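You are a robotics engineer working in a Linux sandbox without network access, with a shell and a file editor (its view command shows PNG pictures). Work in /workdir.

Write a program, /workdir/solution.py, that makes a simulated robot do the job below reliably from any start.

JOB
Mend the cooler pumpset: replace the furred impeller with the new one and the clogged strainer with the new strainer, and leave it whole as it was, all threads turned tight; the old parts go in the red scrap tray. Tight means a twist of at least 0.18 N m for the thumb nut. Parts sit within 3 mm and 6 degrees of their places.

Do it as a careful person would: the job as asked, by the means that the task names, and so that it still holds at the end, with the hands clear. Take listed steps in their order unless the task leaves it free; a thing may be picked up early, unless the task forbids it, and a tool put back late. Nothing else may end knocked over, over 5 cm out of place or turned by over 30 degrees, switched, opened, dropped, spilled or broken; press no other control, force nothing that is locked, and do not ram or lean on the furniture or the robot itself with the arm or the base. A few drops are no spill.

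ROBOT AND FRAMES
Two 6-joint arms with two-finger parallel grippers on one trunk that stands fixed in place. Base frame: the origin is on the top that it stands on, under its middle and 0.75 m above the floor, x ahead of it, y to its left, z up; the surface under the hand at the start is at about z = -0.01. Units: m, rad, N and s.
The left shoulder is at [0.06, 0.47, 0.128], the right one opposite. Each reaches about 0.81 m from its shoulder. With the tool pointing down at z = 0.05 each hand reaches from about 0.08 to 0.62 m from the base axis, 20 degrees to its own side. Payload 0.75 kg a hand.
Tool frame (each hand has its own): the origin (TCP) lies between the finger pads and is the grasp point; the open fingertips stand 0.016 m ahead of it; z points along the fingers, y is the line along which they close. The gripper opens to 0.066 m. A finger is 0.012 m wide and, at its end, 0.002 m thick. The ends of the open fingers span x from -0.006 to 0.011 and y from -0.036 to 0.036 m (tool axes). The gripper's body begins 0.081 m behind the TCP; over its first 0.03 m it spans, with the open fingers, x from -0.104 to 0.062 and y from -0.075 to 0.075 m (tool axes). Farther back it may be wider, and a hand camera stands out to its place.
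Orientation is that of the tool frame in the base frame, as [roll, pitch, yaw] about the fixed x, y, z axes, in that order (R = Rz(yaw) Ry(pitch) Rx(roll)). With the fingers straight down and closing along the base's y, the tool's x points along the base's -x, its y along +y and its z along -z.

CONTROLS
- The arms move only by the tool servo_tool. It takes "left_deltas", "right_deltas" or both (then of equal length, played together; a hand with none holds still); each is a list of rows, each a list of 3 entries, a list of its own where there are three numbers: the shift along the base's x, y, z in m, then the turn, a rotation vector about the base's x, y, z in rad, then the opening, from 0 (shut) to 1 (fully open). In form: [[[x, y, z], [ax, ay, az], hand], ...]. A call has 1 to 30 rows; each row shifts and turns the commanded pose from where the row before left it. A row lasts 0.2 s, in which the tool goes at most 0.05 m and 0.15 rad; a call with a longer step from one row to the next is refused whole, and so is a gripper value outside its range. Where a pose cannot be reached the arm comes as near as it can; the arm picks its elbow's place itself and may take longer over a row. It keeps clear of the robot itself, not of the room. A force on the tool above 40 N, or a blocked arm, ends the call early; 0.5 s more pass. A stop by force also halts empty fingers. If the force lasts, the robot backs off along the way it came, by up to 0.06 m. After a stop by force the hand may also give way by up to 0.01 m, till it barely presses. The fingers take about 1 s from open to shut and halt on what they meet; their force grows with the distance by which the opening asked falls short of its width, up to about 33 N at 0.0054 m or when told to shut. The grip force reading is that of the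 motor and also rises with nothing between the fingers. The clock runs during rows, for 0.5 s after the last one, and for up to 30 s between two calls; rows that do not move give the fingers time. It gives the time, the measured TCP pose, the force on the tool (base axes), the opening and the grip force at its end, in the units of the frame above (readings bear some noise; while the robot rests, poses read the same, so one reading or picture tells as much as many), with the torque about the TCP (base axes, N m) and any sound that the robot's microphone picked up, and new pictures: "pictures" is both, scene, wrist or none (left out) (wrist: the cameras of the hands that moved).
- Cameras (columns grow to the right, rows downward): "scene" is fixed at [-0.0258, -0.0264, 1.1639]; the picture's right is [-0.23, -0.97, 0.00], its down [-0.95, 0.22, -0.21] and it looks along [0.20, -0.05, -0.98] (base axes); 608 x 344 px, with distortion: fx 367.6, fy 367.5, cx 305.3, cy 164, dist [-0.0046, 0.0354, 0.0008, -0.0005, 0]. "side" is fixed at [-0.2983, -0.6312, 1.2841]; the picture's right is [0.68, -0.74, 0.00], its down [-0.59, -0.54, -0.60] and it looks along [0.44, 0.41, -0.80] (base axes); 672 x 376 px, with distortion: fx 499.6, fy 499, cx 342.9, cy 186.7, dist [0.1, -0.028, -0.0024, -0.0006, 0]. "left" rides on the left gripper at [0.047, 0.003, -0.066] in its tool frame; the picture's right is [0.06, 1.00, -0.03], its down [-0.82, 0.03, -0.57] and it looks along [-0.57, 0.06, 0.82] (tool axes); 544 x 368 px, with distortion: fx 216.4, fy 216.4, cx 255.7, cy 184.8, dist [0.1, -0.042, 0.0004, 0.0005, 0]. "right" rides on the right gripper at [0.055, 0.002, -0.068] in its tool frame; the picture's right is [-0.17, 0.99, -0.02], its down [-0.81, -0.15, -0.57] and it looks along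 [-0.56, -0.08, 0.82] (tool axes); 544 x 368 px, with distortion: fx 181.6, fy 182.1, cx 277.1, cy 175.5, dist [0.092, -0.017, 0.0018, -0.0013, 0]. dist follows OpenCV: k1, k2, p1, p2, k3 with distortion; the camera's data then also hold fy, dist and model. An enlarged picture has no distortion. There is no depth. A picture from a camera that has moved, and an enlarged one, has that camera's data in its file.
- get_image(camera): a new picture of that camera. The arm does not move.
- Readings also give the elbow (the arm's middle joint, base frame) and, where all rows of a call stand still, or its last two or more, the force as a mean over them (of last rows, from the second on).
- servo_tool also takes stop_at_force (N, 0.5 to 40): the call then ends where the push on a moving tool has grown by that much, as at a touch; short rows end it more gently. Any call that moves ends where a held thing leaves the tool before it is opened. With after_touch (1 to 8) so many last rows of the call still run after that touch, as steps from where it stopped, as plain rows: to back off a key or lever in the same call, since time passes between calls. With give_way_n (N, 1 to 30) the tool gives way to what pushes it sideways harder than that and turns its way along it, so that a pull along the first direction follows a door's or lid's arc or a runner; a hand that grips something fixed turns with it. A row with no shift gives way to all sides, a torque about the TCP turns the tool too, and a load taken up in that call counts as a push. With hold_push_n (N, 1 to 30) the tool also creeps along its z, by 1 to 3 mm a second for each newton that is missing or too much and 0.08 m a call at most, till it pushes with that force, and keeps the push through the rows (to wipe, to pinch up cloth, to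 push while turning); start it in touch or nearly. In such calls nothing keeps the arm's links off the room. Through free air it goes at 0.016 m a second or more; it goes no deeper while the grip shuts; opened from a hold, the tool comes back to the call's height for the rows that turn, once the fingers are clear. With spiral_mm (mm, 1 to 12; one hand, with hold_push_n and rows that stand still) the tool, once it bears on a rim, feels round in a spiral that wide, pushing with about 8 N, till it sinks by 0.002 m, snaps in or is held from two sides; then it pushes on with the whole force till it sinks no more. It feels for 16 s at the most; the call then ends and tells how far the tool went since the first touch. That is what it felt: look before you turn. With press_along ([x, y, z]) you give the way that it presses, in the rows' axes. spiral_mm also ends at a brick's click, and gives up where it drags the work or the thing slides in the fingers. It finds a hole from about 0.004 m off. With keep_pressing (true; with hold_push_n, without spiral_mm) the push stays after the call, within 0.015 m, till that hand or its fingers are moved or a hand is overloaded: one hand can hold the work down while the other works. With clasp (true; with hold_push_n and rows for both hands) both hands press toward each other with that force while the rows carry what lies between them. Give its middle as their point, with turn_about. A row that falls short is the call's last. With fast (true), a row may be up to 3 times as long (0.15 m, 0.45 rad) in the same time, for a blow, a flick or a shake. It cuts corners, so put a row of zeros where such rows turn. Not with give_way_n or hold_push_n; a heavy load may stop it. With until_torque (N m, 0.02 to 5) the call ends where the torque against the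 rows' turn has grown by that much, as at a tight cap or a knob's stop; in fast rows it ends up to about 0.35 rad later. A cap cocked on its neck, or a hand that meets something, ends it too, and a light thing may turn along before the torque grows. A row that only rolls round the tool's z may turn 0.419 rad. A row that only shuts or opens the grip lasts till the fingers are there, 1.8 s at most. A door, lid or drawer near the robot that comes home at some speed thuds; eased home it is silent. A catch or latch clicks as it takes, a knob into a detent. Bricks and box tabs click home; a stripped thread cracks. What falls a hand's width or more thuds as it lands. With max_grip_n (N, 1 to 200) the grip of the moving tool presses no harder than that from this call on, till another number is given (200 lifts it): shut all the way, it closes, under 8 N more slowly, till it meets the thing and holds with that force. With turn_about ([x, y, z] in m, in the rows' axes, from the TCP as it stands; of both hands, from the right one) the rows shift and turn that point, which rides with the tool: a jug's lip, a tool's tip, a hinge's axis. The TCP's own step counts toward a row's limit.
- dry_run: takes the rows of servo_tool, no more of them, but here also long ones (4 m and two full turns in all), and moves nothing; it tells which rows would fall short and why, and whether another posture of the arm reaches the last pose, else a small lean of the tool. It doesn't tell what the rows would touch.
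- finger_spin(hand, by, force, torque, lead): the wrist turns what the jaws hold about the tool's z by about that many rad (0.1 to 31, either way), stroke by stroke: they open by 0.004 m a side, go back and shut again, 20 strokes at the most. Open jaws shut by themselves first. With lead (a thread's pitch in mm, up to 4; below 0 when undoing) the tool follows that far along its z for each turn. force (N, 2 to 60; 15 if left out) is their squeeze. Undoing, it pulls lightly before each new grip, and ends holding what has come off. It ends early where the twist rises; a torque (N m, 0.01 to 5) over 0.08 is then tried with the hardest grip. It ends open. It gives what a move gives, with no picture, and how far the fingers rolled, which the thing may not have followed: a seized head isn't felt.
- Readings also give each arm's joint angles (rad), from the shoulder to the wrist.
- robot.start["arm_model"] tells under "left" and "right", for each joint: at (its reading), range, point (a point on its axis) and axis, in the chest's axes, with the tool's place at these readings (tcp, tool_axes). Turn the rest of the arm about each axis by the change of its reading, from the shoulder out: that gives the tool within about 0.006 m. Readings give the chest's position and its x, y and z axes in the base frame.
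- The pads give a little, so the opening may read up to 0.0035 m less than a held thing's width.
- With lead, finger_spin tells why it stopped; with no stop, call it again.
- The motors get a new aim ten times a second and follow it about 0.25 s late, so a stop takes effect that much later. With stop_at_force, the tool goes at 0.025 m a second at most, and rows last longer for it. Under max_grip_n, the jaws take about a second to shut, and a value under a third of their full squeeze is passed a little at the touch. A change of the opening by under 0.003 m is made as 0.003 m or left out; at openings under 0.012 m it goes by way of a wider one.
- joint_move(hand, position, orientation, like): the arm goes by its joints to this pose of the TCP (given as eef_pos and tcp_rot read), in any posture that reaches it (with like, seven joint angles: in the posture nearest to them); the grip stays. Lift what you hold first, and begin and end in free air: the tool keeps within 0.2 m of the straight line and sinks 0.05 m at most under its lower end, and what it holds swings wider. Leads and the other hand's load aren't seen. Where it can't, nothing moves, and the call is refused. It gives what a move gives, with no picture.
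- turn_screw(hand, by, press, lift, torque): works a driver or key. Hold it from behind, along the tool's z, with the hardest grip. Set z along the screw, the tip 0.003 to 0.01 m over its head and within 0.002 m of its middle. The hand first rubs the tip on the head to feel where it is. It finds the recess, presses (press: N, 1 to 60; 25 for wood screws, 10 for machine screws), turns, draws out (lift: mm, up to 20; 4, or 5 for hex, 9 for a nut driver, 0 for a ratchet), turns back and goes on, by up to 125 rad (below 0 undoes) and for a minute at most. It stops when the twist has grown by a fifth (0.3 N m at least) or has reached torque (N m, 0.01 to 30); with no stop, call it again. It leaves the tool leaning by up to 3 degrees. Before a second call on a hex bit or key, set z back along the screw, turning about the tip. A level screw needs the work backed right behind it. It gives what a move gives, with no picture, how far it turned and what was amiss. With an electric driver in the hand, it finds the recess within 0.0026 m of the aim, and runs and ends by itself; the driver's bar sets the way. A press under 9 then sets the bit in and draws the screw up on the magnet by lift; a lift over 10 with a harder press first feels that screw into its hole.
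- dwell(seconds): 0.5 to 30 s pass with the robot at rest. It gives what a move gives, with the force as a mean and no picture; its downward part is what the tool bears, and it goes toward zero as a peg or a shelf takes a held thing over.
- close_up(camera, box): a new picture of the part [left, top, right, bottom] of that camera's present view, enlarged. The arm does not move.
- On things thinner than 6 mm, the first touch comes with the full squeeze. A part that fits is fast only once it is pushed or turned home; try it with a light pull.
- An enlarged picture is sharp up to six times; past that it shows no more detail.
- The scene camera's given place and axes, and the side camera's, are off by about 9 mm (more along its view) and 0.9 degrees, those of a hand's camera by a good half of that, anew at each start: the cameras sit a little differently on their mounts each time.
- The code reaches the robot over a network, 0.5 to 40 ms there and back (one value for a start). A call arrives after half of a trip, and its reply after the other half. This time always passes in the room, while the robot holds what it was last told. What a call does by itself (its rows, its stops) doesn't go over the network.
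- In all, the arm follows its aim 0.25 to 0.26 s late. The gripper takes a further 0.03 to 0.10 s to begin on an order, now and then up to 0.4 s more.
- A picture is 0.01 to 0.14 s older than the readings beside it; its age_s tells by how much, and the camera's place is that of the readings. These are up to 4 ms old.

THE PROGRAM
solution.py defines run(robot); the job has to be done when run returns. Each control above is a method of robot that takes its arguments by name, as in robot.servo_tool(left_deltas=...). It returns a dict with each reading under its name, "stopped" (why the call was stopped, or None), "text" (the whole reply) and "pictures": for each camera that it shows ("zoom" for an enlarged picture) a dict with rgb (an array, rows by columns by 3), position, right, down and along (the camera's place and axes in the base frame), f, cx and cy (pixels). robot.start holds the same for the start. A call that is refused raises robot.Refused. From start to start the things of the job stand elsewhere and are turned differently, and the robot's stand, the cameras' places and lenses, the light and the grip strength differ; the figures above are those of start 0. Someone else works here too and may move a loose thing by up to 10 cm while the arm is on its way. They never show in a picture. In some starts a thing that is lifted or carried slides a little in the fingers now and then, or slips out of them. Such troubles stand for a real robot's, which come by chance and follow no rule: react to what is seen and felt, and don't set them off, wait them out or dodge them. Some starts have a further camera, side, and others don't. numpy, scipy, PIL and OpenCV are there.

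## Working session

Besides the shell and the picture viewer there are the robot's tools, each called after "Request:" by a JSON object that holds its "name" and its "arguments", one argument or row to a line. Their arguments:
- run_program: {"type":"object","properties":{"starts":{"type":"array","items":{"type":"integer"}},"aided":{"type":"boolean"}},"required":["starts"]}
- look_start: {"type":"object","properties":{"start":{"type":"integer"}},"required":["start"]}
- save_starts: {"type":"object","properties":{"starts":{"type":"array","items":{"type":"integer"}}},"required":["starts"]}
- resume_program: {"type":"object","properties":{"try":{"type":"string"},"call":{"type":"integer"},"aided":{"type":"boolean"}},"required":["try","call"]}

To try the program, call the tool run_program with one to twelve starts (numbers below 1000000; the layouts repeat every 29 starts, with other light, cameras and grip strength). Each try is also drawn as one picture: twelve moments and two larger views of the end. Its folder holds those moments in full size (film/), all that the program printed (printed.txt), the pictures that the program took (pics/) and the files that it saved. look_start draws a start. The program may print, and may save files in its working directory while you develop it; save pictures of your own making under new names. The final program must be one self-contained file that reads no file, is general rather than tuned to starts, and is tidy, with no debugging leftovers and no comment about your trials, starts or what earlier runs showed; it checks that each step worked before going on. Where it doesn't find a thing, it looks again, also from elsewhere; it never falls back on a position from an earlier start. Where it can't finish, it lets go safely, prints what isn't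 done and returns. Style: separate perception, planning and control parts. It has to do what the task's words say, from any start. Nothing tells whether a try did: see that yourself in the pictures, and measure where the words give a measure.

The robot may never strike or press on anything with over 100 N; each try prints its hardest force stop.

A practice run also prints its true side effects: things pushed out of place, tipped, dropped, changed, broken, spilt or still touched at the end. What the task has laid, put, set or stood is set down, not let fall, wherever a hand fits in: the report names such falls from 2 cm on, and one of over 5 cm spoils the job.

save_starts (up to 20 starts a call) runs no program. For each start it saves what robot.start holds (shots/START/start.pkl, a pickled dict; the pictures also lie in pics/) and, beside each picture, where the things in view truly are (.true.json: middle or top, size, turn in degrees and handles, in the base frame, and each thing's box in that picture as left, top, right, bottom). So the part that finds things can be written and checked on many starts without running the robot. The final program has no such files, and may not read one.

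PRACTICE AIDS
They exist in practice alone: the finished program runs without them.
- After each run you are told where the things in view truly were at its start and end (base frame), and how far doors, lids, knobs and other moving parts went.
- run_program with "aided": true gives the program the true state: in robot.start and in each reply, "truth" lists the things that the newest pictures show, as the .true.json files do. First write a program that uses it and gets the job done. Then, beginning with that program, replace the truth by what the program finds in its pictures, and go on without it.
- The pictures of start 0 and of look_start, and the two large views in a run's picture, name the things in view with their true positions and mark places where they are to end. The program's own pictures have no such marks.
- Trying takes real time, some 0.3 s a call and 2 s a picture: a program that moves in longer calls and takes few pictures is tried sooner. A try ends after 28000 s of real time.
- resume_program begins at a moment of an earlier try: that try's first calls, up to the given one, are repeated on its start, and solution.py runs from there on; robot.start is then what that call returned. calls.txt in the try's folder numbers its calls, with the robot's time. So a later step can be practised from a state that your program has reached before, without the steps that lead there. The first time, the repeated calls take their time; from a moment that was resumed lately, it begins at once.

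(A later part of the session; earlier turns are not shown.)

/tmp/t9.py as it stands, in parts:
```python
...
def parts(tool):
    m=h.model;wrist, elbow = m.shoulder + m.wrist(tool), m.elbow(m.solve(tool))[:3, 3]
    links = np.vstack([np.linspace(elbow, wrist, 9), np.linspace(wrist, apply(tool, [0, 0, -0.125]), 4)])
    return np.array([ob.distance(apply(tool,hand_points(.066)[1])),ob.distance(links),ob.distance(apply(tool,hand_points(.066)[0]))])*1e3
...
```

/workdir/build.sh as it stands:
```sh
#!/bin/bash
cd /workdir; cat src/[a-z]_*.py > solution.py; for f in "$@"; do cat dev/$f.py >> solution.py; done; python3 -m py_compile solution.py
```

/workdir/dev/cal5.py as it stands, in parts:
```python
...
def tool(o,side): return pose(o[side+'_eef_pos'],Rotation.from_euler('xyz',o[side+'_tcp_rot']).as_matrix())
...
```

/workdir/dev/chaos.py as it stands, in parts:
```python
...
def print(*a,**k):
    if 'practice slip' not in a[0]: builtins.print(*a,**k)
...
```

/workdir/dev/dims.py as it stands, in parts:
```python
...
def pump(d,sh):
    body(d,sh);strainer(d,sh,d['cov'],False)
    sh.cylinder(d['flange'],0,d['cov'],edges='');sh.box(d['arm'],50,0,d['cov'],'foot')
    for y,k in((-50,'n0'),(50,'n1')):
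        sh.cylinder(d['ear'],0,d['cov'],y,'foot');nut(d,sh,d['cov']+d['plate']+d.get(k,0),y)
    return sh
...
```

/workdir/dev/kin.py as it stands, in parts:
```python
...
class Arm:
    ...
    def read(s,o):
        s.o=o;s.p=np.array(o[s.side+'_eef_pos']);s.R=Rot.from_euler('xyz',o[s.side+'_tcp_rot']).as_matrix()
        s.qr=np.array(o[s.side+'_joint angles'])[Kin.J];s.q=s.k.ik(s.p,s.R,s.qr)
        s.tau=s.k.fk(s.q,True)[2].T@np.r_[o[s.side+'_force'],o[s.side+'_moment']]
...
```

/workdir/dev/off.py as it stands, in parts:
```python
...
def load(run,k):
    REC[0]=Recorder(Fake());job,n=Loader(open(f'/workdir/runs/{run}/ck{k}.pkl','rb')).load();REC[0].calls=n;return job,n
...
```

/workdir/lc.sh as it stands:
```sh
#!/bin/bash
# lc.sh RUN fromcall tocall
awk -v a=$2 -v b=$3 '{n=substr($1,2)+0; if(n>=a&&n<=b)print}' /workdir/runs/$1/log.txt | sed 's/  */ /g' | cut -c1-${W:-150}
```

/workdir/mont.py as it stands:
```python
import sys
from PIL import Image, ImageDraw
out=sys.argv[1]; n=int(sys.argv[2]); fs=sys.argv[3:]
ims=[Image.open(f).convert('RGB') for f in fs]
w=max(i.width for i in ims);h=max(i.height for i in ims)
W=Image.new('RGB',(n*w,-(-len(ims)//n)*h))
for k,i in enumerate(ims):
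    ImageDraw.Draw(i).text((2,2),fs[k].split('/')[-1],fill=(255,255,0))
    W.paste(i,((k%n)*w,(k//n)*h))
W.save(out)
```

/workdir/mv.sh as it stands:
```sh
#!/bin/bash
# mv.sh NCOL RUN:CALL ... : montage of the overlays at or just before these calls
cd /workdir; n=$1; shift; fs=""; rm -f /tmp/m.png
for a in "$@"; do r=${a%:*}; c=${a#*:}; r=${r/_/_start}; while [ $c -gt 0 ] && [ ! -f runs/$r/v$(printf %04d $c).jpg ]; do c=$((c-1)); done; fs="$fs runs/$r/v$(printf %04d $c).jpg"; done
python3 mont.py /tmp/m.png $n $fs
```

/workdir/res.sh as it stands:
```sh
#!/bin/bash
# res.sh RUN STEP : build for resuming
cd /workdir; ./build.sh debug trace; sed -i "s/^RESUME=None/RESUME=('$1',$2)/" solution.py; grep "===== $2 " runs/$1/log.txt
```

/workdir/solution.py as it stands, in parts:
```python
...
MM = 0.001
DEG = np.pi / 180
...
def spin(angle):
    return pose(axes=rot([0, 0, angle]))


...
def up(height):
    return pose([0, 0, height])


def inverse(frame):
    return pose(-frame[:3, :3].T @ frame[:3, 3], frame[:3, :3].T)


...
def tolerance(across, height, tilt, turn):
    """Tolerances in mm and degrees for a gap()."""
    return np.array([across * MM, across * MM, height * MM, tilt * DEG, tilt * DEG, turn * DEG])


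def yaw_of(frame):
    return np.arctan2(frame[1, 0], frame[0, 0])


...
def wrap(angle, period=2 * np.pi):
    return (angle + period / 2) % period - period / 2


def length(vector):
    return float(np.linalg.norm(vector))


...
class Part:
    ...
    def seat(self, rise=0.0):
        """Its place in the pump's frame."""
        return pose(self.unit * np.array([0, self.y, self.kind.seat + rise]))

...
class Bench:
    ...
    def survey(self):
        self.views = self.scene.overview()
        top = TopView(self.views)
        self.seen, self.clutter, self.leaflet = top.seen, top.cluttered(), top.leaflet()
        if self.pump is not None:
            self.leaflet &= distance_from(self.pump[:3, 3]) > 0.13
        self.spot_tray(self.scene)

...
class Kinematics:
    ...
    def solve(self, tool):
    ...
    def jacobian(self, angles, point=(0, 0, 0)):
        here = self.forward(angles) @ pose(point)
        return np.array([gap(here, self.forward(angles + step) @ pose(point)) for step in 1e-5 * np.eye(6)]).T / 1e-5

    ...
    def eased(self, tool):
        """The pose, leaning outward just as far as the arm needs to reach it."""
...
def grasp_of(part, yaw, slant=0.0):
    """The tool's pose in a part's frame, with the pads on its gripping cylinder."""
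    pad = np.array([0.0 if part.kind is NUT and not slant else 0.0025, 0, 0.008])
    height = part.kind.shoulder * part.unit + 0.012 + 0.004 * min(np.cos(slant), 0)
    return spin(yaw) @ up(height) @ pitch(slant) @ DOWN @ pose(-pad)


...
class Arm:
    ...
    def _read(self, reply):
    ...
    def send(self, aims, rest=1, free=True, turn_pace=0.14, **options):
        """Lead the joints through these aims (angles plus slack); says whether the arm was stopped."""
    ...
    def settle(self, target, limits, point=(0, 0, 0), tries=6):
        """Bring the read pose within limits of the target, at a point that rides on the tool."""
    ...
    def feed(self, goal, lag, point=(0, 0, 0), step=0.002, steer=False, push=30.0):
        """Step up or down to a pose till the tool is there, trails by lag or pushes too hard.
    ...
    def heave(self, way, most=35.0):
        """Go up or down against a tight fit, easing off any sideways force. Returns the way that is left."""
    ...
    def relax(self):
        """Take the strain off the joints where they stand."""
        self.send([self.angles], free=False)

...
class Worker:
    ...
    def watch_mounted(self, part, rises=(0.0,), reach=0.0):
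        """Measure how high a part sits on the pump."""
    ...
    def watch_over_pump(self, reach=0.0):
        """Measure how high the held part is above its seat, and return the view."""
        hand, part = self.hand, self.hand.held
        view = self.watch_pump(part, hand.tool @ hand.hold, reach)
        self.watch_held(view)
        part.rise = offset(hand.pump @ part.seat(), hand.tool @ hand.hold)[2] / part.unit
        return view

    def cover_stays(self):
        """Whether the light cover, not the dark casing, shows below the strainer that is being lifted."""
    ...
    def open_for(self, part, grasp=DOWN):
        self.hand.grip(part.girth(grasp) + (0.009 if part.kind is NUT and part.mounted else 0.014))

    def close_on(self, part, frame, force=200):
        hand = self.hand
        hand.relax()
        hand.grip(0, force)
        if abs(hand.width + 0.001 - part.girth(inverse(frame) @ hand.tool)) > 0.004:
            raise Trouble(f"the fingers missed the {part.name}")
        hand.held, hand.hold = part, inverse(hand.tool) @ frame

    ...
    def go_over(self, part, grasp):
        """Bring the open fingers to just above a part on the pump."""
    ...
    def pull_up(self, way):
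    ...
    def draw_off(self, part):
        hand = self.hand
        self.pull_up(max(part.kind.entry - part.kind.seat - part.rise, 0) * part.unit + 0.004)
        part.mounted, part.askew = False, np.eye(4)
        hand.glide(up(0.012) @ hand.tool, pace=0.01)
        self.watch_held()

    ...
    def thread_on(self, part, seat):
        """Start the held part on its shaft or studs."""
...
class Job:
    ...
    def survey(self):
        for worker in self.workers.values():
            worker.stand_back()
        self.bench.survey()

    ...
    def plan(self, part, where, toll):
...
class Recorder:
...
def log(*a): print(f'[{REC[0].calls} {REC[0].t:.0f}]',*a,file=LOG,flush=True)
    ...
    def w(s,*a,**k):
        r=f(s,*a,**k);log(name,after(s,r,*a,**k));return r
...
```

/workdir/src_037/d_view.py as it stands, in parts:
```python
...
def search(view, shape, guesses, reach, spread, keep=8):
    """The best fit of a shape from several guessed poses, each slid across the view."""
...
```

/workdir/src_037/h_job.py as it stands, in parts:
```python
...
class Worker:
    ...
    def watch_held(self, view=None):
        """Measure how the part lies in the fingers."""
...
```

Request:
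{"name": "run_program", "arguments": {
  "starts": [72,95,22,23,8,41],
  "aided": true
}}

```text
start 72: the program ran to its end; ended at 667 s after 598 calls; force stops 0; side effects: wp strainer old is still touched; picture: runs/039_start72/film.png
truly, at the start (base frame, m): new impeller middle [0.243, -0.177, 0.013], turned 111.0 degrees; pump cover middle [0.329, -0.075, 0.137], turned -90.0 degrees; new strainer middle [0.383, -0.244, 0.015], turned 79.0 degrees; thumb nut middle [0.329, -0.024, 0.162], turned 115.0 degrees; thumb nut middle [0.33, -0.126, 0.162], turned 145.0 degrees; clogged strainer middle [0.329, -0.075, 0.15], turned -90.0 degrees; red scrap tray top [0.196, 0.243, 0.001], turned -116.0 degrees; red scrap tray middle [0.196, 0.243, 0.012], turned -116.0 degrees; peg block middle [0.285, -0.493, 0.019], turned -84.0 degrees
truly, at the end (base frame, m): new impeller middle [0.243, -0.177, 0.013], turned 111.0 degrees; pump cover middle [0.33, -0.074, 0.137], turned -90.0 degrees; new strainer middle [0.383, -0.244, 0.015], turned 79.0 degrees; thumb nut middle [0.175, 0.015, 0.021], turned 71.0 degrees; thumb nut middle [0.271, -0.284, 0.021], turned 28.0 degrees; clogged strainer middle [0.33, -0.074, 0.15], turned -90.0 degrees; red scrap tray top [0.196, 0.243, 0.001], turned -116.0 degrees; red scrap tray middle [0.196, 0.243, 0.012], turned -116.0 degrees; cooler pumpset leaflet middle [0.661, -0.284, 0.13], turned -89.0 degrees; peg block middle [0.285, -0.493, 0.019], turned -84.0 degrees
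A+9 B+10 A+10 L-10 A+10 B-11 A-11 L-12 A+13 B-11 A+13 L-11 A-11 B-14 A-11 L-9
ALL DONE

start 95: the program ran to its end; ended at 753 s after 655 calls; force stops 0; side effects: wp strainer old is still touched; picture: runs/039_start95/film.png
truly, at the start (base frame, m): new impeller middle [0.428, -0.045, 0.007], turned -128.0 degrees; pump cover middle [0.311, 0.053, 0.125], turned -83.0 degrees; new strainer middle [0.395, -0.255, 0.009], turned 138.0 degrees; thumb nut middle [0.305, 0.101, 0.148], turned 45.0 degrees; thumb nut middle [0.317, 0.004, 0.148], turned -55.0 degrees; clogged strainer middle [0.311, 0.053, 0.137], turned -83.0 degrees; red scrap tray top [0.246, 0.404, -0.003], turned -88.0 degrees; red scrap tray middle [0.246, 0.404, 0.007], turned -88.0 degrees; peg block middle [0.258, -0.34, 0.013], turned -94.0 degrees; cooler pumpset leaflet middle [0.64, -0.101, 0.136], turned -80.0 degrees
truly, at the end (base frame, m): new impeller middle [0.428, -0.045, 0.007], turned -128.0 degrees; pump cover middle [0.312, 0.052, 0.125], turned -84.0 degrees; new strainer middle [0.395, -0.255, 0.009], turned 138.0 degrees; thumb nut middle [0.203, 0.207, 0.015], turned -50.0 degrees; thumb nut middle [0.131, 0.115, 0.015], turned 113.0 degrees; clogged strainer middle [0.312, 0.052, 0.137], turned -84.0 degrees; red scrap tray top [0.246, 0.404, -0.003], turned -88.0 degrees; peg block middle [0.258, -0.34, 0.013], turned -94.0 degrees; cooler pumpset leaflet middle [0.64, -0.101, 0.136], turned -80.0 degrees; red scrap tray middle [0.246, 0.404, 0.007], turned -88.0 degrees
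A-12 B-11 A-12h L-9h A+11 B+11 A+11 L-9 A-10 B-10 A+11 L+12 A-11 B-11 A-13 L+12h
ALL DONE

start 22: the program ran to its end; ended at 713 s after 621 calls; force stops 0; side effects: wp strainer old is still touched; picture: runs/039_start22/film.png
truly, at the start (base frame, m): new impeller middle [0.329, -0.211, 0.014], turned -61.0 degrees; pump cover middle [0.349, 0.027, 0.134], turned -91.0 degrees; new strainer middle [0.214, 0.08, 0.016], turned -111.0 degrees; thumb nut middle [0.35, 0.077, 0.156], turned -91.0 degrees; thumb nut middle [0.348, -0.022, 0.157], turned 28.0 degrees; clogged strainer middle [0.349, 0.027, 0.146], turned -91.0 degrees; red scrap tray top [0.425, 0.309, 0.004], turned -116.0 degrees; peg block middle [0.361, -0.351, 0.012], turned -69.0 degrees; red scrap tray middle [0.425, 0.309, 0.016], turned -116.0 degrees; cooler pumpset leaflet middle [0.577, -0.36, 0.134], turned -94.0 degrees
truly, at the end (base frame, m): new impeller middle [0.329, -0.211, 0.014], turned -61.0 degrees; pump cover middle [0.348, 0.027, 0.135], turned -91.0 degrees; new strainer middle [0.214, 0.08, 0.016], turned -111.0 degrees; thumb nut middle [0.22, 0.213, 0.022], turned -159.0 degrees; thumb nut middle [0.249, -0.131, 0.022], turned 170.0 degrees; clogged strainer middle [0.348, 0.027, 0.147], turned -91.0 degrees; red scrap tray top [0.425, 0.309, 0.004], turned -116.0 degrees; peg block middle [0.361, -0.351, 0.012], turned -69.0 degrees; red scrap tray middle [0.425, 0.309, 0.016], turned -116.0 degrees; cooler pumpset leaflet middle [0.577, -0.36, 0.134], turned -94.0 degrees
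A+13 B+12 A-12 L-9 A-11 B-13h A+12 L-9 A-14 B-15 A-11 L+9 A-11 B-12h A-14 L-9
ALL DONE

start 23: the program ran to its end; ended at 725 s after 596 calls; force stops 0; side effects: wp strainer old is still touched; picture: runs/039_start23/film.png
truly, at the start (base frame, m): new impeller middle [0.345, -0.25, 0.013], turned -32.0 degrees; pump cover middle [0.35, 0.02, 0.132], turned -91.0 degrees; new strainer middle [0.165, 0.048, 0.015], turned 62.0 degrees; thumb nut middle [0.351, 0.069, 0.154], turned -91.0 degrees; thumb nut middle [0.349, -0.028, 0.155], turned -110.0 degrees; clogged strainer middle [0.35, 0.02, 0.144], turned -91.0 degrees; red scrap tray top [0.388, 0.251, 0.002], turned -97.0 degrees; red scrap tray middle [0.388, 0.251, 0.013], turned -97.0 degrees; peg block middle [0.253, -0.359, 0.011], turned -92.0 degrees
truly, at the end (base frame, m): new impeller middle [0.345, -0.25, 0.013], turned -32.0 degrees; pump cover middle [0.35, 0.02, 0.132], turned -91.0 degrees; new strainer middle [0.165, 0.048, 0.015], turned 62.0 degrees; thumb nut middle [0.21, 0.183, 0.021], turned 48.0 degrees; thumb nut middle [0.298, -0.159, 0.021], turned 24.0 degrees; clogged strainer middle [0.35, 0.021, 0.144], turned -91.0 degrees; red scrap tray top [0.388, 0.251, 0.002], turned -97.0 degrees; red scrap tray middle [0.388, 0.251, 0.013], turned -97.0 degrees; peg block middle [0.253, -0.359, 0.011], turned -92.0 degrees; cooler pumpset leaflet middle [0.661, -0.292, 0.127], turned -93.0 degrees
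Trying to take off the right nut: the right arm was stopped on its way.
A-10h B+15h A-12 L-9h A-13h B-11 A-11h L-11 A+12h B-13h A-10 L-11h A-10h B-13h A-10 L-13h
ALL DONE

start 8: the program ran to its end; ended at 743 s after 662 calls; force stops 0; side effects: wp strainer old is still touched; picture: runs/039_start8/film.png
truly, at the start (base frame, m): new impeller middle [0.428, -0.045, 0.007], turned -128.0 degrees; pump cover middle [0.311, 0.053, 0.125], turned -83.0 degrees; new strainer middle [0.395, -0.255, 0.009], turned 138.0 degrees; thumb nut middle [0.305, 0.101, 0.148], turned 45.0 degrees; thumb nut middle [0.317, 0.004, 0.148], turned -55.0 degrees; clogged strainer middle [0.311, 0.053, 0.137], turned -83.0 degrees; red scrap tray top [0.246, 0.404, -0.003], turned -88.0 degrees; red scrap tray middle [0.246, 0.404, 0.007], turned -88.0 degrees; peg block middle [0.258, -0.34, 0.013], turned -94.0 degrees; cooler pumpset leaflet middle [0.64, -0.101, 0.136], turned -80.0 degrees
truly, at the end (base frame, m): new impeller middle [0.428, -0.045, 0.007], turned -128.0 degrees; pump cover middle [0.311, 0.052, 0.125], turned -84.0 degrees; new strainer middle [0.395, -0.255, 0.009], turned 138.0 degrees; thumb nut middle [0.218, 0.217, 0.015], turned -52.0 degrees; thumb nut middle [0.132, 0.114, 0.015], turned -101.0 degrees; clogged strainer middle [0.311, 0.052, 0.137], turned -84.0 degrees; red scrap tray top [0.246, 0.404, -0.003], turned -88.0 degrees; peg block middle [0.258, -0.34, 0.013], turned -94.0 degrees; cooler pumpset leaflet middle [0.64, -0.101, 0.136], turned -80.0 degrees; red scrap tray middle [0.246, 0.404, 0.007], turned -88.0 degrees
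A-11 B-11h A-11 L-7h A-13 B-11 A-11 L-15 A-12 B-10 A-11 L-9 A-11 B-12 A-12 L-11
ALL DONE

start 41: the program ran to its end; ended at 699 s after 599 calls; force stops 0; side effects: wp strainer old is still touched; picture: runs/039_start41/film.png
truly, at the start (base frame, m): new impeller middle [0.205, -0.264, 0.013], turned 68.0 degrees; pump cover middle [0.306, -0.098, 0.149], turned -84.0 degrees; new strainer middle [0.44, -0.041, 0.015], turned 63.0 degrees; thumb nut middle [0.3, -0.042, 0.176], turned 85.0 degrees; thumb nut middle [0.312, -0.154, 0.174], turned -84.0 degrees; clogged strainer middle [0.306, -0.098, 0.163], turned -84.0 degrees; red scrap tray top [0.161, 0.242, 0.001], turned -91.0 degrees; peg block middle [0.268, -0.501, 0.02], turned -82.0 degrees; red scrap tray middle [0.161, 0.242, 0.012], turned -91.0 degrees; cooler pumpset leaflet middle [0.632, -0.359, 0.131], turned -82.0 degrees
truly, at the end (base frame, m): new impeller middle [0.205, -0.264, 0.013], turned 68.0 degrees; pump cover middle [0.305, -0.098, 0.149], turned -84.0 degrees; new strainer middle [0.44, -0.041, 0.015], turned 63.0 degrees; thumb nut middle [0.125, -0.134, 0.022], turned -132.0 degrees; thumb nut middle [0.335, -0.285, 0.022], turned 42.0 degrees; clogged strainer middle [0.307, -0.098, 0.163], turned -84.0 degrees; red scrap tray top [0.161, 0.242, 0.001], turned -91.0 degrees; red scrap tray middle [0.161, 0.242, 0.012], turned -91.0 degrees; cooler pumpset leaflet middle [0.632, -0.359, 0.131], turned -82.0 degrees; peg block middle [0.268, -0.501, 0.02], turned -82.0 degrees
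A+10h B+11h A+9 L+11 A+11 B+9 A+9 L+9 A+9 B+9 A+10 L+10 A+10 B+9 A+12 L+9
ALL DONE
```

```bash
cd /workdir && python3 -c "
import json;d=json.load(open('shots/8/pics/000_scene.true.json'));print(d if not isinstance(d,list) else d[1])" | cut -c1-400; cat > dev/exp2.py <<'EOF'

MAXT=50
def exp2(job,*a):
    b=job.bench;p=b.parts['clogged strainer'];job.survey();c=job.plan(p,'tray',10);h=c.hand;w=job.workers[h]
    frame=w.go_over(p,c.grasp);res=[]
    def check(tag):
        ok=w.cover_stays();T={t['name']:np.array(t['middle']) for t in REC[0].truth if 'middle' in t}
        d=(T['clogged strainer']-T['pump cover'])*1e3 if 'pump cover' in T else None
        r=inverse(h.pump@p.seat())@h.tool@h.hold
        log('CHK',tag,ok,r[:3,3]*1e3,'yaw %.1f'%wrap(yaw_of(r)/DEG,180),'side %.1f twist %.2f'%(h.effort[0]/length((h.tool[:3,3]-h.model.shoulder)[:2]),h.effort[5]),d,T['clogged strainer'][2]);return ok
    def to(rise):
        for _ in range(6):
            if abs(p.rise-rise)<.6:break
            h.feed(up((rise-p.rise)*p.unit)@h.tool,0.005,step=0.0005);w.watch_over_pump()
    try:
      for m in SEQ:
        if h.held: h.relax();w.open_for(p);frame=w.watch_mounted(p,(-p.rise,0.0))
        h.settle(frame@c.grasp,tolerance(0.9,1.2,1,2));w.close_on(p,frame)
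        w.pull_up(0.007);w.watch_over_pump();to(11)
        ok=check(m+' start');k=-1
        if not ok and m in'12':
            to(15.3);ok=check('up');start=h.angles+0.5*h.wound
            for k in range(1,15*(not ok)):
                h.send([start+k*(np.array([.006,0,0,0,0,.006]) if m=='1' else np.array([0,0,0,0,0,.01]))],rest=2,free=False)
                ok=check(f'k{k}')
                if ok:break
            if not ok: h.send([start],rest=2,free=False)
        elif not ok and m in'34':
            pre=np.array([.022,0,0,0,0,.01]) if m=='3' else np.array([0,0,0,0,0,.05]);t0=h.tool
            for k in range(0,14):
                ang=h.model.solve(h.model.eased(up(k*MM)@t0));rates=np.linalg.lstsq(h.model.jacobian(ang),np.eye(6)[2],rcond=1e-3)[0]
                h.send([ang+np.clip(.02*rates,-h.slack,h.slack)+pre],free=False);ok=check(f'k{k}')
                if ok or p.rise>16:break
        elif not ok and m=='5':
            to(7)
            for k in range(1,5):
                z=0.003*k+.004;rows=[[[0,0,s*z],[0,0,0],0.] for s in(-1,1,-1,1,-1,1)]+[[[0,0,0],[0,0,0],0.]]
                h._read(h.robot.servo_tool(**{h.side+'_deltas':rows},fast=True));ok=check(f'k{k}')
                if ok:break
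        res.append(f'{m}{"+" if ok else "-"}{k}');log('RESULT',res[-1]);h.relax();w.watch_over_pump()
        if ok and p.rise>13:
            w.draw_off(p);T=inverse(h.pump@p.seat())@h.tool@h.hold;w.thread_on(p,p.seat()@spin(np.pi*(T[0,0]<0)))
        h.feed(up(-0.024)@h.tool,0.005,push=6.0);w.watch_over_pump()
        if p.rise>1.2: h.heave(-p.rise*p.unit-0.012,most=15);res[-1]+='h'
        h.relax()
    except Trouble as e: res.append(str(e))
    print(' '.join(res))
_st=Job.steps
Job.steps=lambda s:_st(s)[:3]+[('exp',lambda:exp2(s))]
SEQ='52143214321'
EOF
./res.sh 039_start8 3; cat dev/exp2.py >> solution.py; python3 -m py_compile solution.py
```

```text
{'time_s': 0.0, 'things': [{'name': 'new impeller', 'centre': [0.428, -0.045, 0.007], 'size': [0.045, 0.042, 0.029], 'yaw': -128.0, 'tilt': 0, 'foot_top_z': [-0.007, 0.022], 'box': [337, 141, 350, 154]}, {'name': 'pump cover', 'centre': [0.311, 0.053, 0.125], 'size': [0.117, 0.059, 0.017], 'yaw': -83.0, 'tilt': 0, 'foot_top_z': [0.117, 0.134], 'box': [309, 168, 345, 182]}, {'name': 'new strainer',
[241 363] ===== 3 exp
```

```bash
cd /workdir && sed -i "s/t\['middle'\]/t['centre']/; s/if 'middle' in t/if 'centre' in t/" dev/exp2.py && ./res.sh 039_start8 3; cat dev/exp2.py >> solution.py; python3 -m py_compile solution.py
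```

```text
[241 363] ===== 3 exp
```

Request:
{"name": "resume_program", "arguments": {
  "try": "039_start8",
  "call": 241,
  "aided": true
}}

```text
start 8: the program ran to its end; ended at 771 s after 527 calls; force stops 0; side effects: wp strainer old is still touched; picture: runs/040_start8/film.png
truly, at the start (base frame, m): new impeller middle [0.428, -0.045, 0.007], turned -128.0 degrees; pump cover middle [0.311, 0.053, 0.125], turned -83.0 degrees; new strainer middle [0.395, -0.255, 0.009], turned 138.0 degrees; thumb nut middle [0.305, 0.101, 0.148], turned 45.0 degrees; thumb nut middle [0.317, 0.004, 0.148], turned -55.0 degrees; clogged strainer middle [0.311, 0.053, 0.137], turned -83.0 degrees; red scrap tray top [0.246, 0.404, -0.003], turned -88.0 degrees; red scrap tray middle [0.246, 0.404, 0.007], turned -88.0 degrees; peg block middle [0.258, -0.34, 0.013], turned -94.0 degrees; cooler pumpset leaflet middle [0.64, -0.101, 0.136], turned -80.0 degrees
truly, at the end (base frame, m): new impeller middle [0.428, -0.045, 0.007], turned -128.0 degrees; pump cover middle [0.319, 0.053, 0.133], turned -90.0 degrees; new strainer middle [0.395, -0.255, 0.009], turned 138.0 degrees; thumb nut middle [0.218, 0.217, 0.015], turned -52.0 degrees; thumb nut middle [0.132, 0.114, 0.015], turned -101.0 degrees; furred impeller middle [0.311, 0.053, 0.115], turned -83.0 degrees; clogged strainer middle [0.312, 0.054, 0.16], turned -82.0 degrees; red scrap tray top [0.246, 0.404, -0.003], turned -88.0 degrees; peg block middle [0.258, -0.34, 0.013], turned -94.0 degrees; cooler pumpset leaflet middle [0.64, -0.101, 0.136], turned -80.0 degrees; red scrap tray middle [0.246, 0.404, 0.007], turned -88.0 degrees
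5+-1 2+12 1+-1 4+-1 3+1h 2+-1 1+-1 the clogged strainer does not go on
ALL DONE
```

```bash
cd /workdir && grep "CHK\|RESULT\|!!" runs/040_start8/log.txt | tr -s ' ' | cut -c1-130
```

```text
[271 397] CHK 5 start True [-6.15 3.93 10.24] yaw -0.3 side -1.1 twist 0.04 [ 0. 0. 11.] 0.147
[271 397] RESULT 5+-1
[297 418] CHK 2 start False [-6.42 0.55 12.41] yaw -0.1 side 0.2 twist 0.06 [ 0. 0. 11.] 0.148
[315 431] CHK up False [-7.84 4.75 15.3 ] yaw -0.3 side -0.3 twist -0.01 [ 0. -1. 11.] 0.151
[317 432] CHK k1 False [-6.22 2.49 16.46] yaw -0.7 side 0.3 twist 0.04 [ 0. 0. 12.] 0.152
[319 434] CHK k2 False [-8.32 4.27 15.93] yaw -1.1 side 0.5 twist 0.20 [ 0. 0. 11.] 0.152
[321 435] CHK k3 False [-8.37 4.44 16.12] yaw -1.1 side -0.2 twist 0.33 [ 0. 0. 11.] 0.152
[323 436] CHK k4 False [-8.49 4.44 16.3 ] yaw -1.1 side 0.4 twist 0.42 [ 0. 0. 11.] 0.152
[325 437] CHK k5 False [-8.44 4.42 16.25] yaw -1.1 side 0.2 twist 0.49 [ 0. 0. 11.] 0.152
[327 439] CHK k6 False [-8.44 4.42 16.33] yaw -1.1 side 0.8 twist 0.75 [ 0. 0. 12.] 0.153
[329 440] CHK k7 False [-8.61 4.36 16.7 ] yaw -1.1 side -0.2 twist 0.83 [ 0. 0. 12.] 0.153
[331 441] CHK k8 False [-8.51 4.44 16.58] yaw -1.1 side -0.3 twist 0.94 [ 0. 0. 12.] 0.153
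[333 442] CHK k9 False [-8.61 4.36 16.68] yaw -1.1 side -0.2 twist 1.14 [ 0. 0. 12.] 0.153
[335 444] CHK k10 False [-8.43 4.55 16.4 ] yaw -1.1 side 0.5 twist 1.21 [ 0. 0. 12.] 0.153
[337 445] CHK k11 False [-8.42 1.69 16.96] yaw -1.0 side 0.6 twist 1.13 [ 0. 0. 12.] 0.153
[339 446] CHK k12 True [-7.4 0.67 18.22] yaw -5.0 side -0.6 twist -0.01 [ 2. 0. 28.] 0.154
[339 446] RESULT 2+12
[390 487] CHK 1 start True [ 1.75 -0.62 10.16] yaw 0.3 side -0.7 twist -0.11 [ 2. 0. 23.] 0.148
[390 487] RESULT 1+-1
[449 537] CHK 4 start True [ 1.44 0.04 10.98] yaw 0.0 side 0.8 twist 0.06 [ 1. 0. 24.] 0.149
[449 537] RESULT 4+-1
[473 555] CHK 3 start False [0.52 1.93 9.67] yaw -0.0 side 0.0 twist 0.02 [ 1. 0. 12.] 0.148
[475 556] CHK k0 False [ 0.41 2.06 10.83] yaw 0.1 side 4.6 twist 0.06 [ 1. 0. 12.] 0.149
[477 558] CHK k1 True [-0.34 1.7 10.99] yaw 0.3 side 4.6 twist 0.09 [ 1. 0. 12.] 0.149
[477 558] RESULT 3+1
[515 589] CHK 2 start True [ 0.29 0.12 10.32] yaw -0.0 side 1.2 twist 0.00 [ 1. 0. 17.] 0.147
[515 589] RESULT 2+-1
[548 615] CHK 1 start False [ 0.13 0.65 10.6 ] yaw -0.1 side 0.7 twist 0.02 [ 1. 0. 17.] 0.148
[565 628] CHK up True [-0.87 0.18 14.86] yaw -0.2 side -0.7 twist -0.04 [ 1. 0. 19.] 0.152
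[565 628] RESULT 1+-1
[768 771] !! TROUBLE the clogged strainer does not go on ['run', 'attempt', '<lambda>', 'exp2', 'thread_on']
```

```bash
cd /workdir && ./mv.sh 3 040_8:271 040_8:325 040_8:339 040_8:390 040_8:473 040_8:477 040_8:515 040_8:548 040_8:565
```

```text
(no output)
```

View /tmp/m.png

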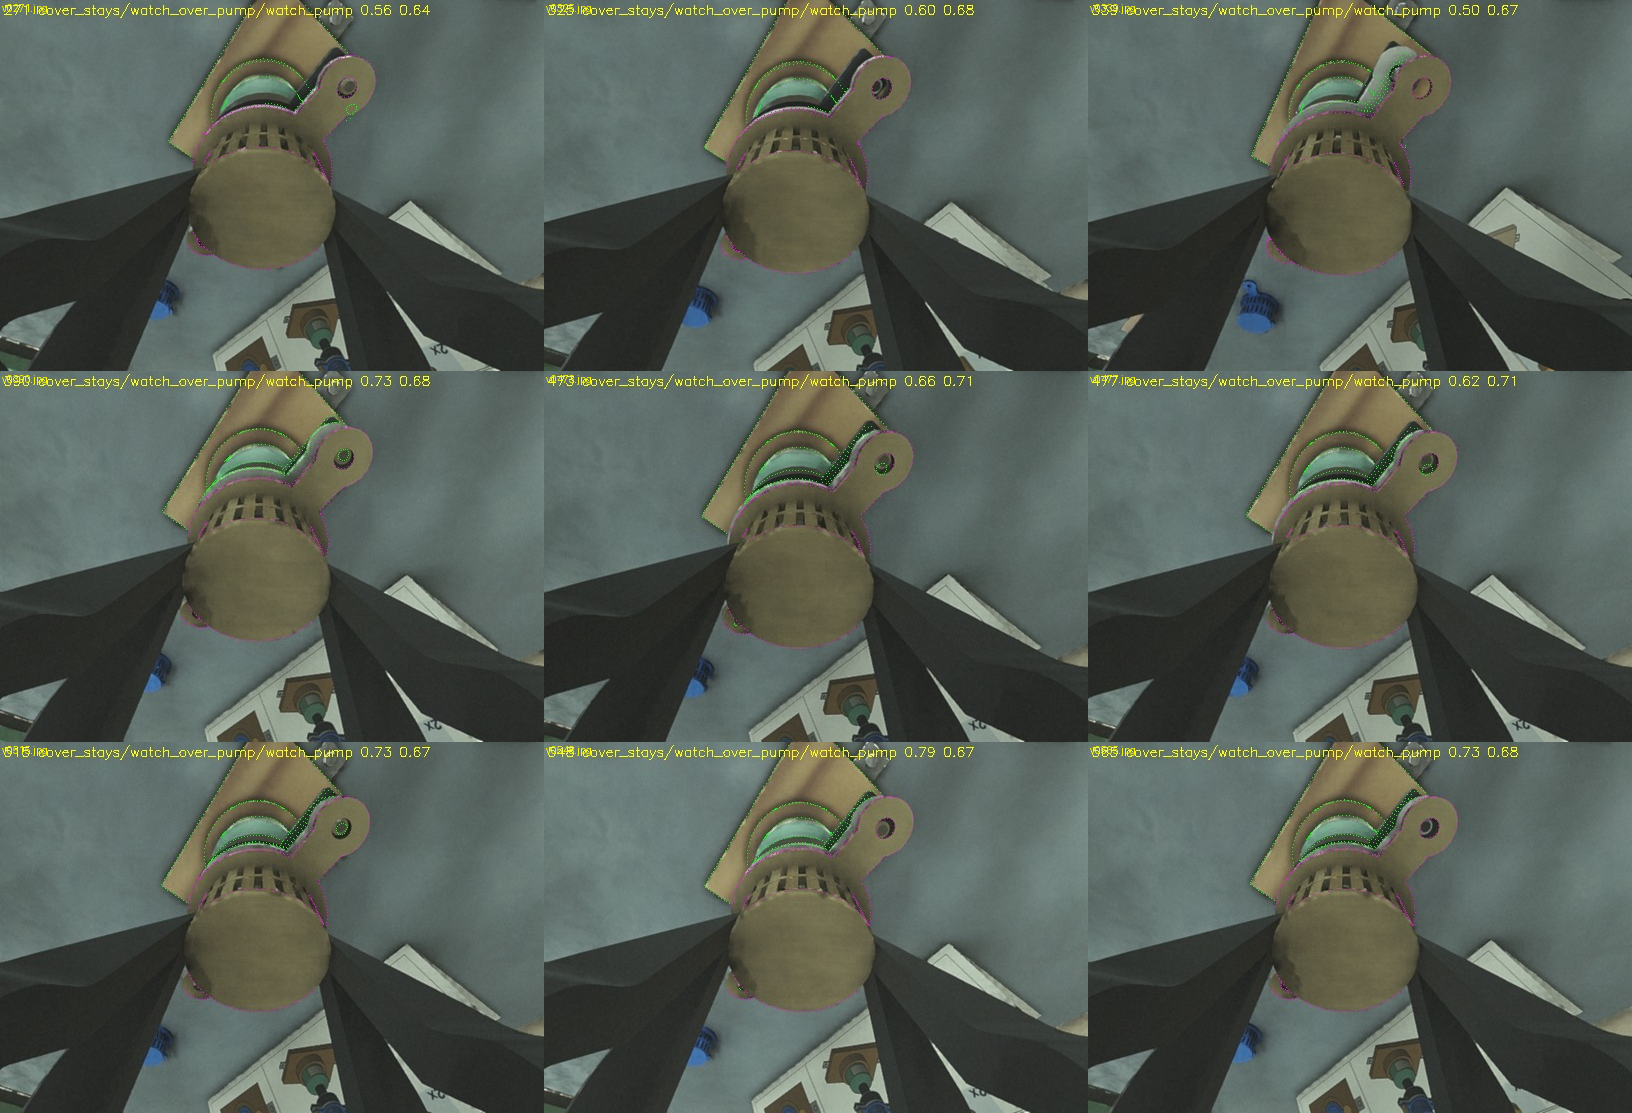

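```bash
cd /workdir && python3 - <<'EOF'
import glob,re,collections
for a,b in((7,8),(8,9)):
  Z=[]
  for f in sorted(glob.glob('runs/0[23]*/log.txt')):
    t=open(f).read()
    if f'===== {a} ' not in t or f'===== {b} ' not in t: continue
    t=t[t.index(f'===== {a} '):t.index(f'===== {b} ')]
    Z+=[round(float(m.split()[2]),1) for m in re.findall(r'feed left[^\n]*\n[^\n]*watch_held[^\n]*rel \[(.*?)\]',t)]
  print(a,sorted(z for z in Z if z>(16 if a==7 else 12)))
for f in sorted(glob.glob('runs/03[379]*/log.txt')):
    t=open(f).read();t=t[t.index('===== 3'):]
    b=re.findall(r'brightness (\d+) n (\d+)',t)[:2]
    m=re.search(r'watch_held (\S+) (\S+).*rel \[(.*?)\]',t)
    print(f[5:-8].replace('start',''),re.search(r'plan clogged strainer (.*)',t)[1][:38],b[0][0],b[1],m[1],m[3].split())
EOF
./lc.sh 040_start8 565 600 | cut -c1-130
```

```text
7 [16.1, 16.1, 16.1, 16.5, 16.5, 16.7, 16.9, 17.1, 17.2, 17.2, 17.6, 20.1, 20.4, 20.7, 21.0, 22.9, 23.1, 23.4, 24.4, 25.0, 25.3, 27.0, 28.8, 28.8, 29.8, 30.9, 31.0, 31.6, 32.8, 34.4, 38.8, 43.0]
8 [12.1, 12.3, 12.4, 12.4, 12.8, 13.3, 14.0, 14.3, 14.5, 14.5, 14.5, 15.0, 15.5, 15.6, 15.7, 15.9, 16.6, 16.8, 16.9, 17.2, 17.3, 17.6, 18.0, 18.0, 18.0, 18.1, 18.1, 18.3, 18.3, 18.4, 18.7, 18.7, 18.8, 18.9, 19.4, 19.4, 19.4, 19.4, 20.0, 20.0, 20.1, 20.1, 20.2, 20.3, 20.4, 20.6, 20.7, 20.9, 20.9, 21.2, 21.3, 21.3, 21.7, 21.8, 22.0, 22.3, 22.4, 22.6, 22.7, 22.9, 22.9, 23.0, 23.0, 23.1, 23.1, 23.2, 23.2, 23.3, 23.5, 23.7, 23.9, 23.9, 24.1, 24.2, 24.4, 24.5, 24.6, 24.6, 24.7, 24.8, 25.0, 25.1, 25.2, 25.5, 25.6, 25.8, 26.0, 26.1, 26.1, 26.2, 26.4, 26.6, 26.7, 27.0, 27.2, 27.6, 27.6, 28.1, 28.3, 28.4, 28.4, 29.2, 29.3, 29.6, 29.9, 30.5, 30.9, 31.2, 31.4, 32.0, 40.5]
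033_14 right cost 13.3 slant 0 to table [ 0.1 96 ('123', '138') 0.73 ['0.47', '-0.24', '12.24']
033_39 right cost 17.3 slant 12 to table [0.1 85 ('105', '58') 0.75 ['0.26', '0.79', '12.85']
033_42 left cost 0.0 slant 0 to tray [0.31 0. 107 ('136', '128') 0.71 ['0.52', '1.1', '13.57']
033_43 right cost 14.1 slant 0 to table [ 0.1 125 ('149', '108') 0.73 ['0.18', '-0.89', '12.9']
033_60 left cost 0.2 slant 6 to tray [0.32 0. 73 ('52', '42') 0.66 ['0.32', '-0.34', '12.48']
033_63 left cost 0.3 slant -6 to tray [0.48 0 99 ('120', '28') 0.79 ['-0.27', '-0.77', '13.63']
033_68 right cost 16.2 slant 12 to table [0.1 95 ('118', '34') 0.82 ['0.6', '0.18', '13.27']
033_69 left cost 0.6 slant 0 to tray [0.2 0.2 70 ('56', '10') 0.62 ['-0.47', '1.08', '12.92']
033_70 right cost 22.3 slant 0 to table [0.16 92 ('122', '36') 0.88 ['-1.06', '-0.37', '13.76']
033_71 left cost 0.0 slant 0 to tray [0.3  0. 118 ('124', '145') 0.74 ['1.64', '-0.87', '15.78']
033_72 right cost 13.1 slant 0 to table [ 0.1 96 ('33', '80') 0.67 ['-1.12', '-0.88', '14.33']
033_95 left cost 0.2 slant 0 to tray [0.26 0. 85 ('32', '16') 0.70 ['-2.22', '-0.4', '14.62']
037_14 right cost 13.3 slant 0 to table [ 0.1 95 ('38', '78') 0.63 ['-0.82', '-0.11', '13.78']
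037_15 right cost 14.5 slant 0 to table [0.15 99 ('123', '132') 0.80 ['0.47', '-0.21', '13.72']
037_16 left cost 0.9 slant 6 to tray [0.28 0. 72 ('59', '38') 0.72 ['-0.27', '-0.34', '19.25']
037_17 left cost 0.2 slant -6 to tray [0.36 0 76 ('134', '58') 0.66 ['0.04', '0.42', '12.42']
037_18 right cost 14.5 slant 0 to table [0.16 108 ('39', '102') 0.76 ['-0.37', '0.83', '13.34']
037_19 left cost 4.1 slant 12 to tray [0.19 0 106 ('83', '30') 0.79 ['-0.58', '-0.33', '13.95']
037_20 left cost 0.2 slant 6 to tray [0.38 0. 70 ('62', '88') 0.68 ['-0.43', '-0.53', '12.84']
037_21 right cost 17.8 slant -12 to table [0. 73 ('136', '182') 0.61 ['0.79', '-0.07', '11.77']
037_22 left cost 0.2 slant -6 to tray [0.41 0 96 ('45', '160') 0.65 ['0.58', '0.12', '12.5']
037_23 left cost 0.2 slant 6 to tray [0.38 0. 91 ('42', '38') 0.64 ['0.02', '0.36', '13.2']
037_24 left cost 0.0 slant 0 to tray [0.35 0. 94 ('70', '6') 0.84 ['-0.19', '-2.14', '12.45']
037_63 left cost 0.4 slant -6 to tray [0.47 0 98 ('113', '82') 0.76 ['1.1', '-0.4', '12.76']
039_22 left cost 0.2 slant -6 to tray [0.41 0 90 ('129', '76') 0.66 ['-1.15', '-0.13', '12.53']
039_23 left cost 0.2 slant 6 to tray [0.38 0. 82 ('44', '38') 0.64 ['-0.6', '0.06', '10.19']
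039_41 right cost 21.1 slant 0 to table [0.15 76 ('104', '34') 0.82 ['-0.24', '0.01', '10.73']
039_72 right cost 13.1 slant 0 to table [ 0.1 100 ('137', '106') 0.75 ['0.11', '-0.36', '9.32']
039_8 left cost 0.2 slant 0 to tray [0.26 0. 93 ('37', '14') 0.64 ['-2.37', '-0.9', '11.02']
039_95 left cost 0.2 slant 0 to tray [0.26 0. 83 ('33', '22') 0.62 ['-1.78', '-1.21', '11.89']
[565 628] watch_held 0.73 0.68 hold [ 2.98 -0.4 30.09] [-0.35 1.01] rel [-0.87 0.18 14.86] tilt [-0.76 0.09] yaw -0.2
[565 628] brightness 90 n 930
[565 628] brightness 61 n 72
[565 628] CHK up True [-0.87 0.18 14.86] yaw -0.2 side -0.7 twist -0.04 [ 1. 0. 19.] 0.152
[565 628] RESULT 1+-1
[567 630] watch_held 0.69 0.67 hold [ 3. -0.37 30.09] [-0.37 1.05] rel [-0.88 0.19 14.73] tilt [-1.01 -0.02] yaw -0.2
[568 631] feed left 0.6 F [-4.8 8.6 -5.9] err [ 0.3 0.2 0.57 -0.06 0.09 0.17]
[570 632] watch_held 0.67 hold [ 2.93 -0.43 30.08] [-0.04 0.34] rel [-1.84 0.23 27.06] tilt [-1.94 -0.29] yaw -0.6
[572 634] watch_held 0.68 0.63 hold [ 3.06 -0.48 29.99] [-0.26 1.17] rel [ 1.7 -3.76 42.75] tilt [ 1.06 -0.85] yaw -1.0
[574 635] watch_held 0.74 0.67 hold [ 3.07 -0.39 30.03] [-0.28 0.78] rel [ 0.06 2.92 24.44] tilt [-0.13 0.65] yaw 0.5
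[581 641] watch_held 0.73 0.68 hold [ 3.05 -0.41 30.04] [-0.23 0.64] rel [-0.27 0.7 19.01] tilt [-0.09 1.27] yaw 0.2
[582 642] feed left 15.0 F [-10. 19.1 -7.3] err [ 0.64 -1.12 -15.1 0.86 0.47 -0.05]
[583 642] watch_held 0.74 0.68 hold [ 3.07 -0.39 30.06] [-0.34 0.85] rel [ 0.06 1.23 24.31] tilt [-0.18 0.84] yaw 0.2
[585 644] feed left 0.7 F [-7.2 13.2 -8.6] err [-0.2 0.7 0.7 0.19 0.13 -0. ]
[586 644] watch_held 0.75 0.66 hold [ 2.97 -0.36 30.05] [-0.39 0.81] rel [ 0.21 0.32 30.27] tilt [-0.42 1.02] yaw 0.1
[588 645] watch_held 0.75 0.65 hold [ 3.12 -0.46 29.98] [-0.38 1.02] rel [-0.17 -0.89 24.83] tilt [0.14 0.21] yaw -0.3
[592 648] watch_held 0.75 0.70 hold [ 3.1 -0.44 30.04] [-0.36 0.83] rel [ 0.59 0.38 19.19] tilt [-0.14 -0.99] yaw 0.1
[595 651] feed left 6.9 F [-0.1 0.3 3.7] err [ 0.08 -0.58 -6.94 0.1 0.2 -0.05]
[596 651] watch_held 0.74 0.70 hold [ 3.1 -0.46 30.02] [-0.38 0.95] rel [ 0.43 0.61 17.34] tilt [-0.03 0.14] yaw 0.0
[600 655] feed left 0.3 F [-6.4 11.2 -8.3] err [ 0.1 -0.8 0.3 -0.41 -0.01 0.29]
```

```bash
cd /workdir && cat > dev/exp2.py <<'EOF'

MAXT=50
def exp2(job,*a):
    b=job.bench;p=b.parts['clogged strainer'];job.survey();c=job.plan(p,'tray',10);h=c.hand;w=job.workers[h]
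    G=grasp_of(p,0.);frame=w.go_over(p,G);res=[];Z=[0]
    def check(tag):
        st=w.cover_stays();T={t['name']:t for t in REC[0].truth if 'centre' in t};S,C=T['clogged strainer'],T.get('pump cover')
        d=(np.array(S['centre'])-C['centre'])*1e3 if C else np.zeros(3);Z[0]=(S['centre'][2]-.137)/p.unit
        r=inverse(h.pump@p.seat())@h.tool@h.hold
        log('CHK',tag,st,r[:3,3].round(4)*1e3,'yaw %.1f'%wrap(yaw_of(r)/DEG,180),'tw %.2f'%h.effort[5],d,'z %.1f'%Z[0],'tool %.1f'%((h.tool[2,3]-seated[2,3])/p.unit),S['yaw'],C and C['yaw']);return C is not None and C['centre'][2]<.127
    def to(rise): h.feed(up(rise*p.unit)@seated,0.005,step=0.0005)
    def twist(tq,step=.02):
        start=h.angles+0.5*h.wound;start[5]=h.angles[5]
        for k in range(1,14):
            h.send([start+np.sign(tq)*k*step*np.eye(6)[5]],rest=2,free=False)
            if h.effort[5]/tq>1 or abs(h.angles[5]-start[5])>.1:break
        ok=check(f'tw{k}');h.send([start],rest=2,free=False);return ok
    try:
      for m in SEQ:
       for rep in range(3):
        if h.held: h.relax();w.open_for(p);frame=w.watch_mounted(p,(-p.rise,0.0))
        h.settle(frame@G,tolerance(0.9,1.2,1,2),tries=3);w.close_on(p,frame);seated=up(-p.rise*p.unit)@h.tool
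        w.pull_up(0.007);to(9.5)
        ok=was=check(m+' start');k=-1
        if not ok and m=='a':
            for k,tq in enumerate((.7,-.7,1.5,-1.5)):
                ok=twist(tq)
                if ok:break
        if not ok:
            for k in range(10):
                to(13+.5*k);ok=twist(.4*(-1)**k)
                if ok or Z[0]>17.4:break
        res.append(f'{m}{"+" if ok else "-"}{k}');log('RESULT',res[-1]);h.relax();check('end')
        if ok and p.rise>14:
            w.draw_off(p);w.thread_on(p,p.seat())
        h.feed(up(-0.024)@h.tool,0.005,push=6.0);w.watch_over_pump()
        if p.rise>1.2: h.heave(-p.rise*p.unit-0.012,most=15);res[-1]+='h'
        h.relax()
        if not was:break
    except Trouble as e: res.append(str(e))
    print(' '.join(res))
_st=Job.steps
Job.steps=lambda s:_st(s)[:3]+[('exp',lambda:exp2(s))]
SEQ='ababb'
EOF
./res.sh 039_start8 3; cat dev/exp2.py >> solution.py; python3 -m py_compile solution.py
```

```text
[241 363] ===== 3 exp
```

Request:
{"name": "resume_program", "arguments": {
  "try": "039_start8",
  "call": 241,
  "aided": true
}}

```text
start 8: the program ran to its end; ended at 794 s after 487 calls; force stops 0; side effects: wp strainer old is still touched; picture: runs/041_start8/film.png
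truly, at the start (base frame, m): new impeller middle [0.428, -0.045, 0.007], turned -128.0 degrees; pump cover middle [0.311, 0.053, 0.125], turned -83.0 degrees; new strainer middle [0.395, -0.255, 0.009], turned 138.0 degrees; thumb nut middle [0.305, 0.101, 0.148], turned 45.0 degrees; thumb nut middle [0.317, 0.004, 0.148], turned -55.0 degrees; clogged strainer middle [0.311, 0.053, 0.137], turned -83.0 degrees; red scrap tray top [0.246, 0.404, -0.003], turned -88.0 degrees; red scrap tray middle [0.246, 0.404, 0.007], turned -88.0 degrees; peg block middle [0.258, -0.34, 0.013], turned -94.0 degrees; cooler pumpset leaflet middle [0.64, -0.101, 0.136], turned -80.0 degrees
truly, at the end (base frame, m): new impeller middle [0.428, -0.045, 0.007], turned -128.0 degrees; pump cover middle [0.311, 0.053, 0.125], turned -83.0 degrees; new strainer middle [0.395, -0.255, 0.009], turned 138.0 degrees; thumb nut middle [0.218, 0.217, 0.015], turned -52.0 degrees; thumb nut middle [0.132, 0.114, 0.015], turned -101.0 degrees; clogged strainer middle [0.311, 0.053, 0.137], turned -83.0 degrees; red scrap tray top [0.246, 0.404, -0.003], turned -88.0 degrees; peg block middle [0.258, -0.34, 0.013], turned -94.0 degrees; cooler pumpset leaflet middle [0.64, -0.101, 0.136], turned -80.0 degrees; red scrap tray middle [0.246, 0.404, 0.007], turned -88.0 degrees
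a+0 b+3 a+-1 a+-1 a+-1 b+-1 b+-1h b+5 b+1h
ALL DONE
```

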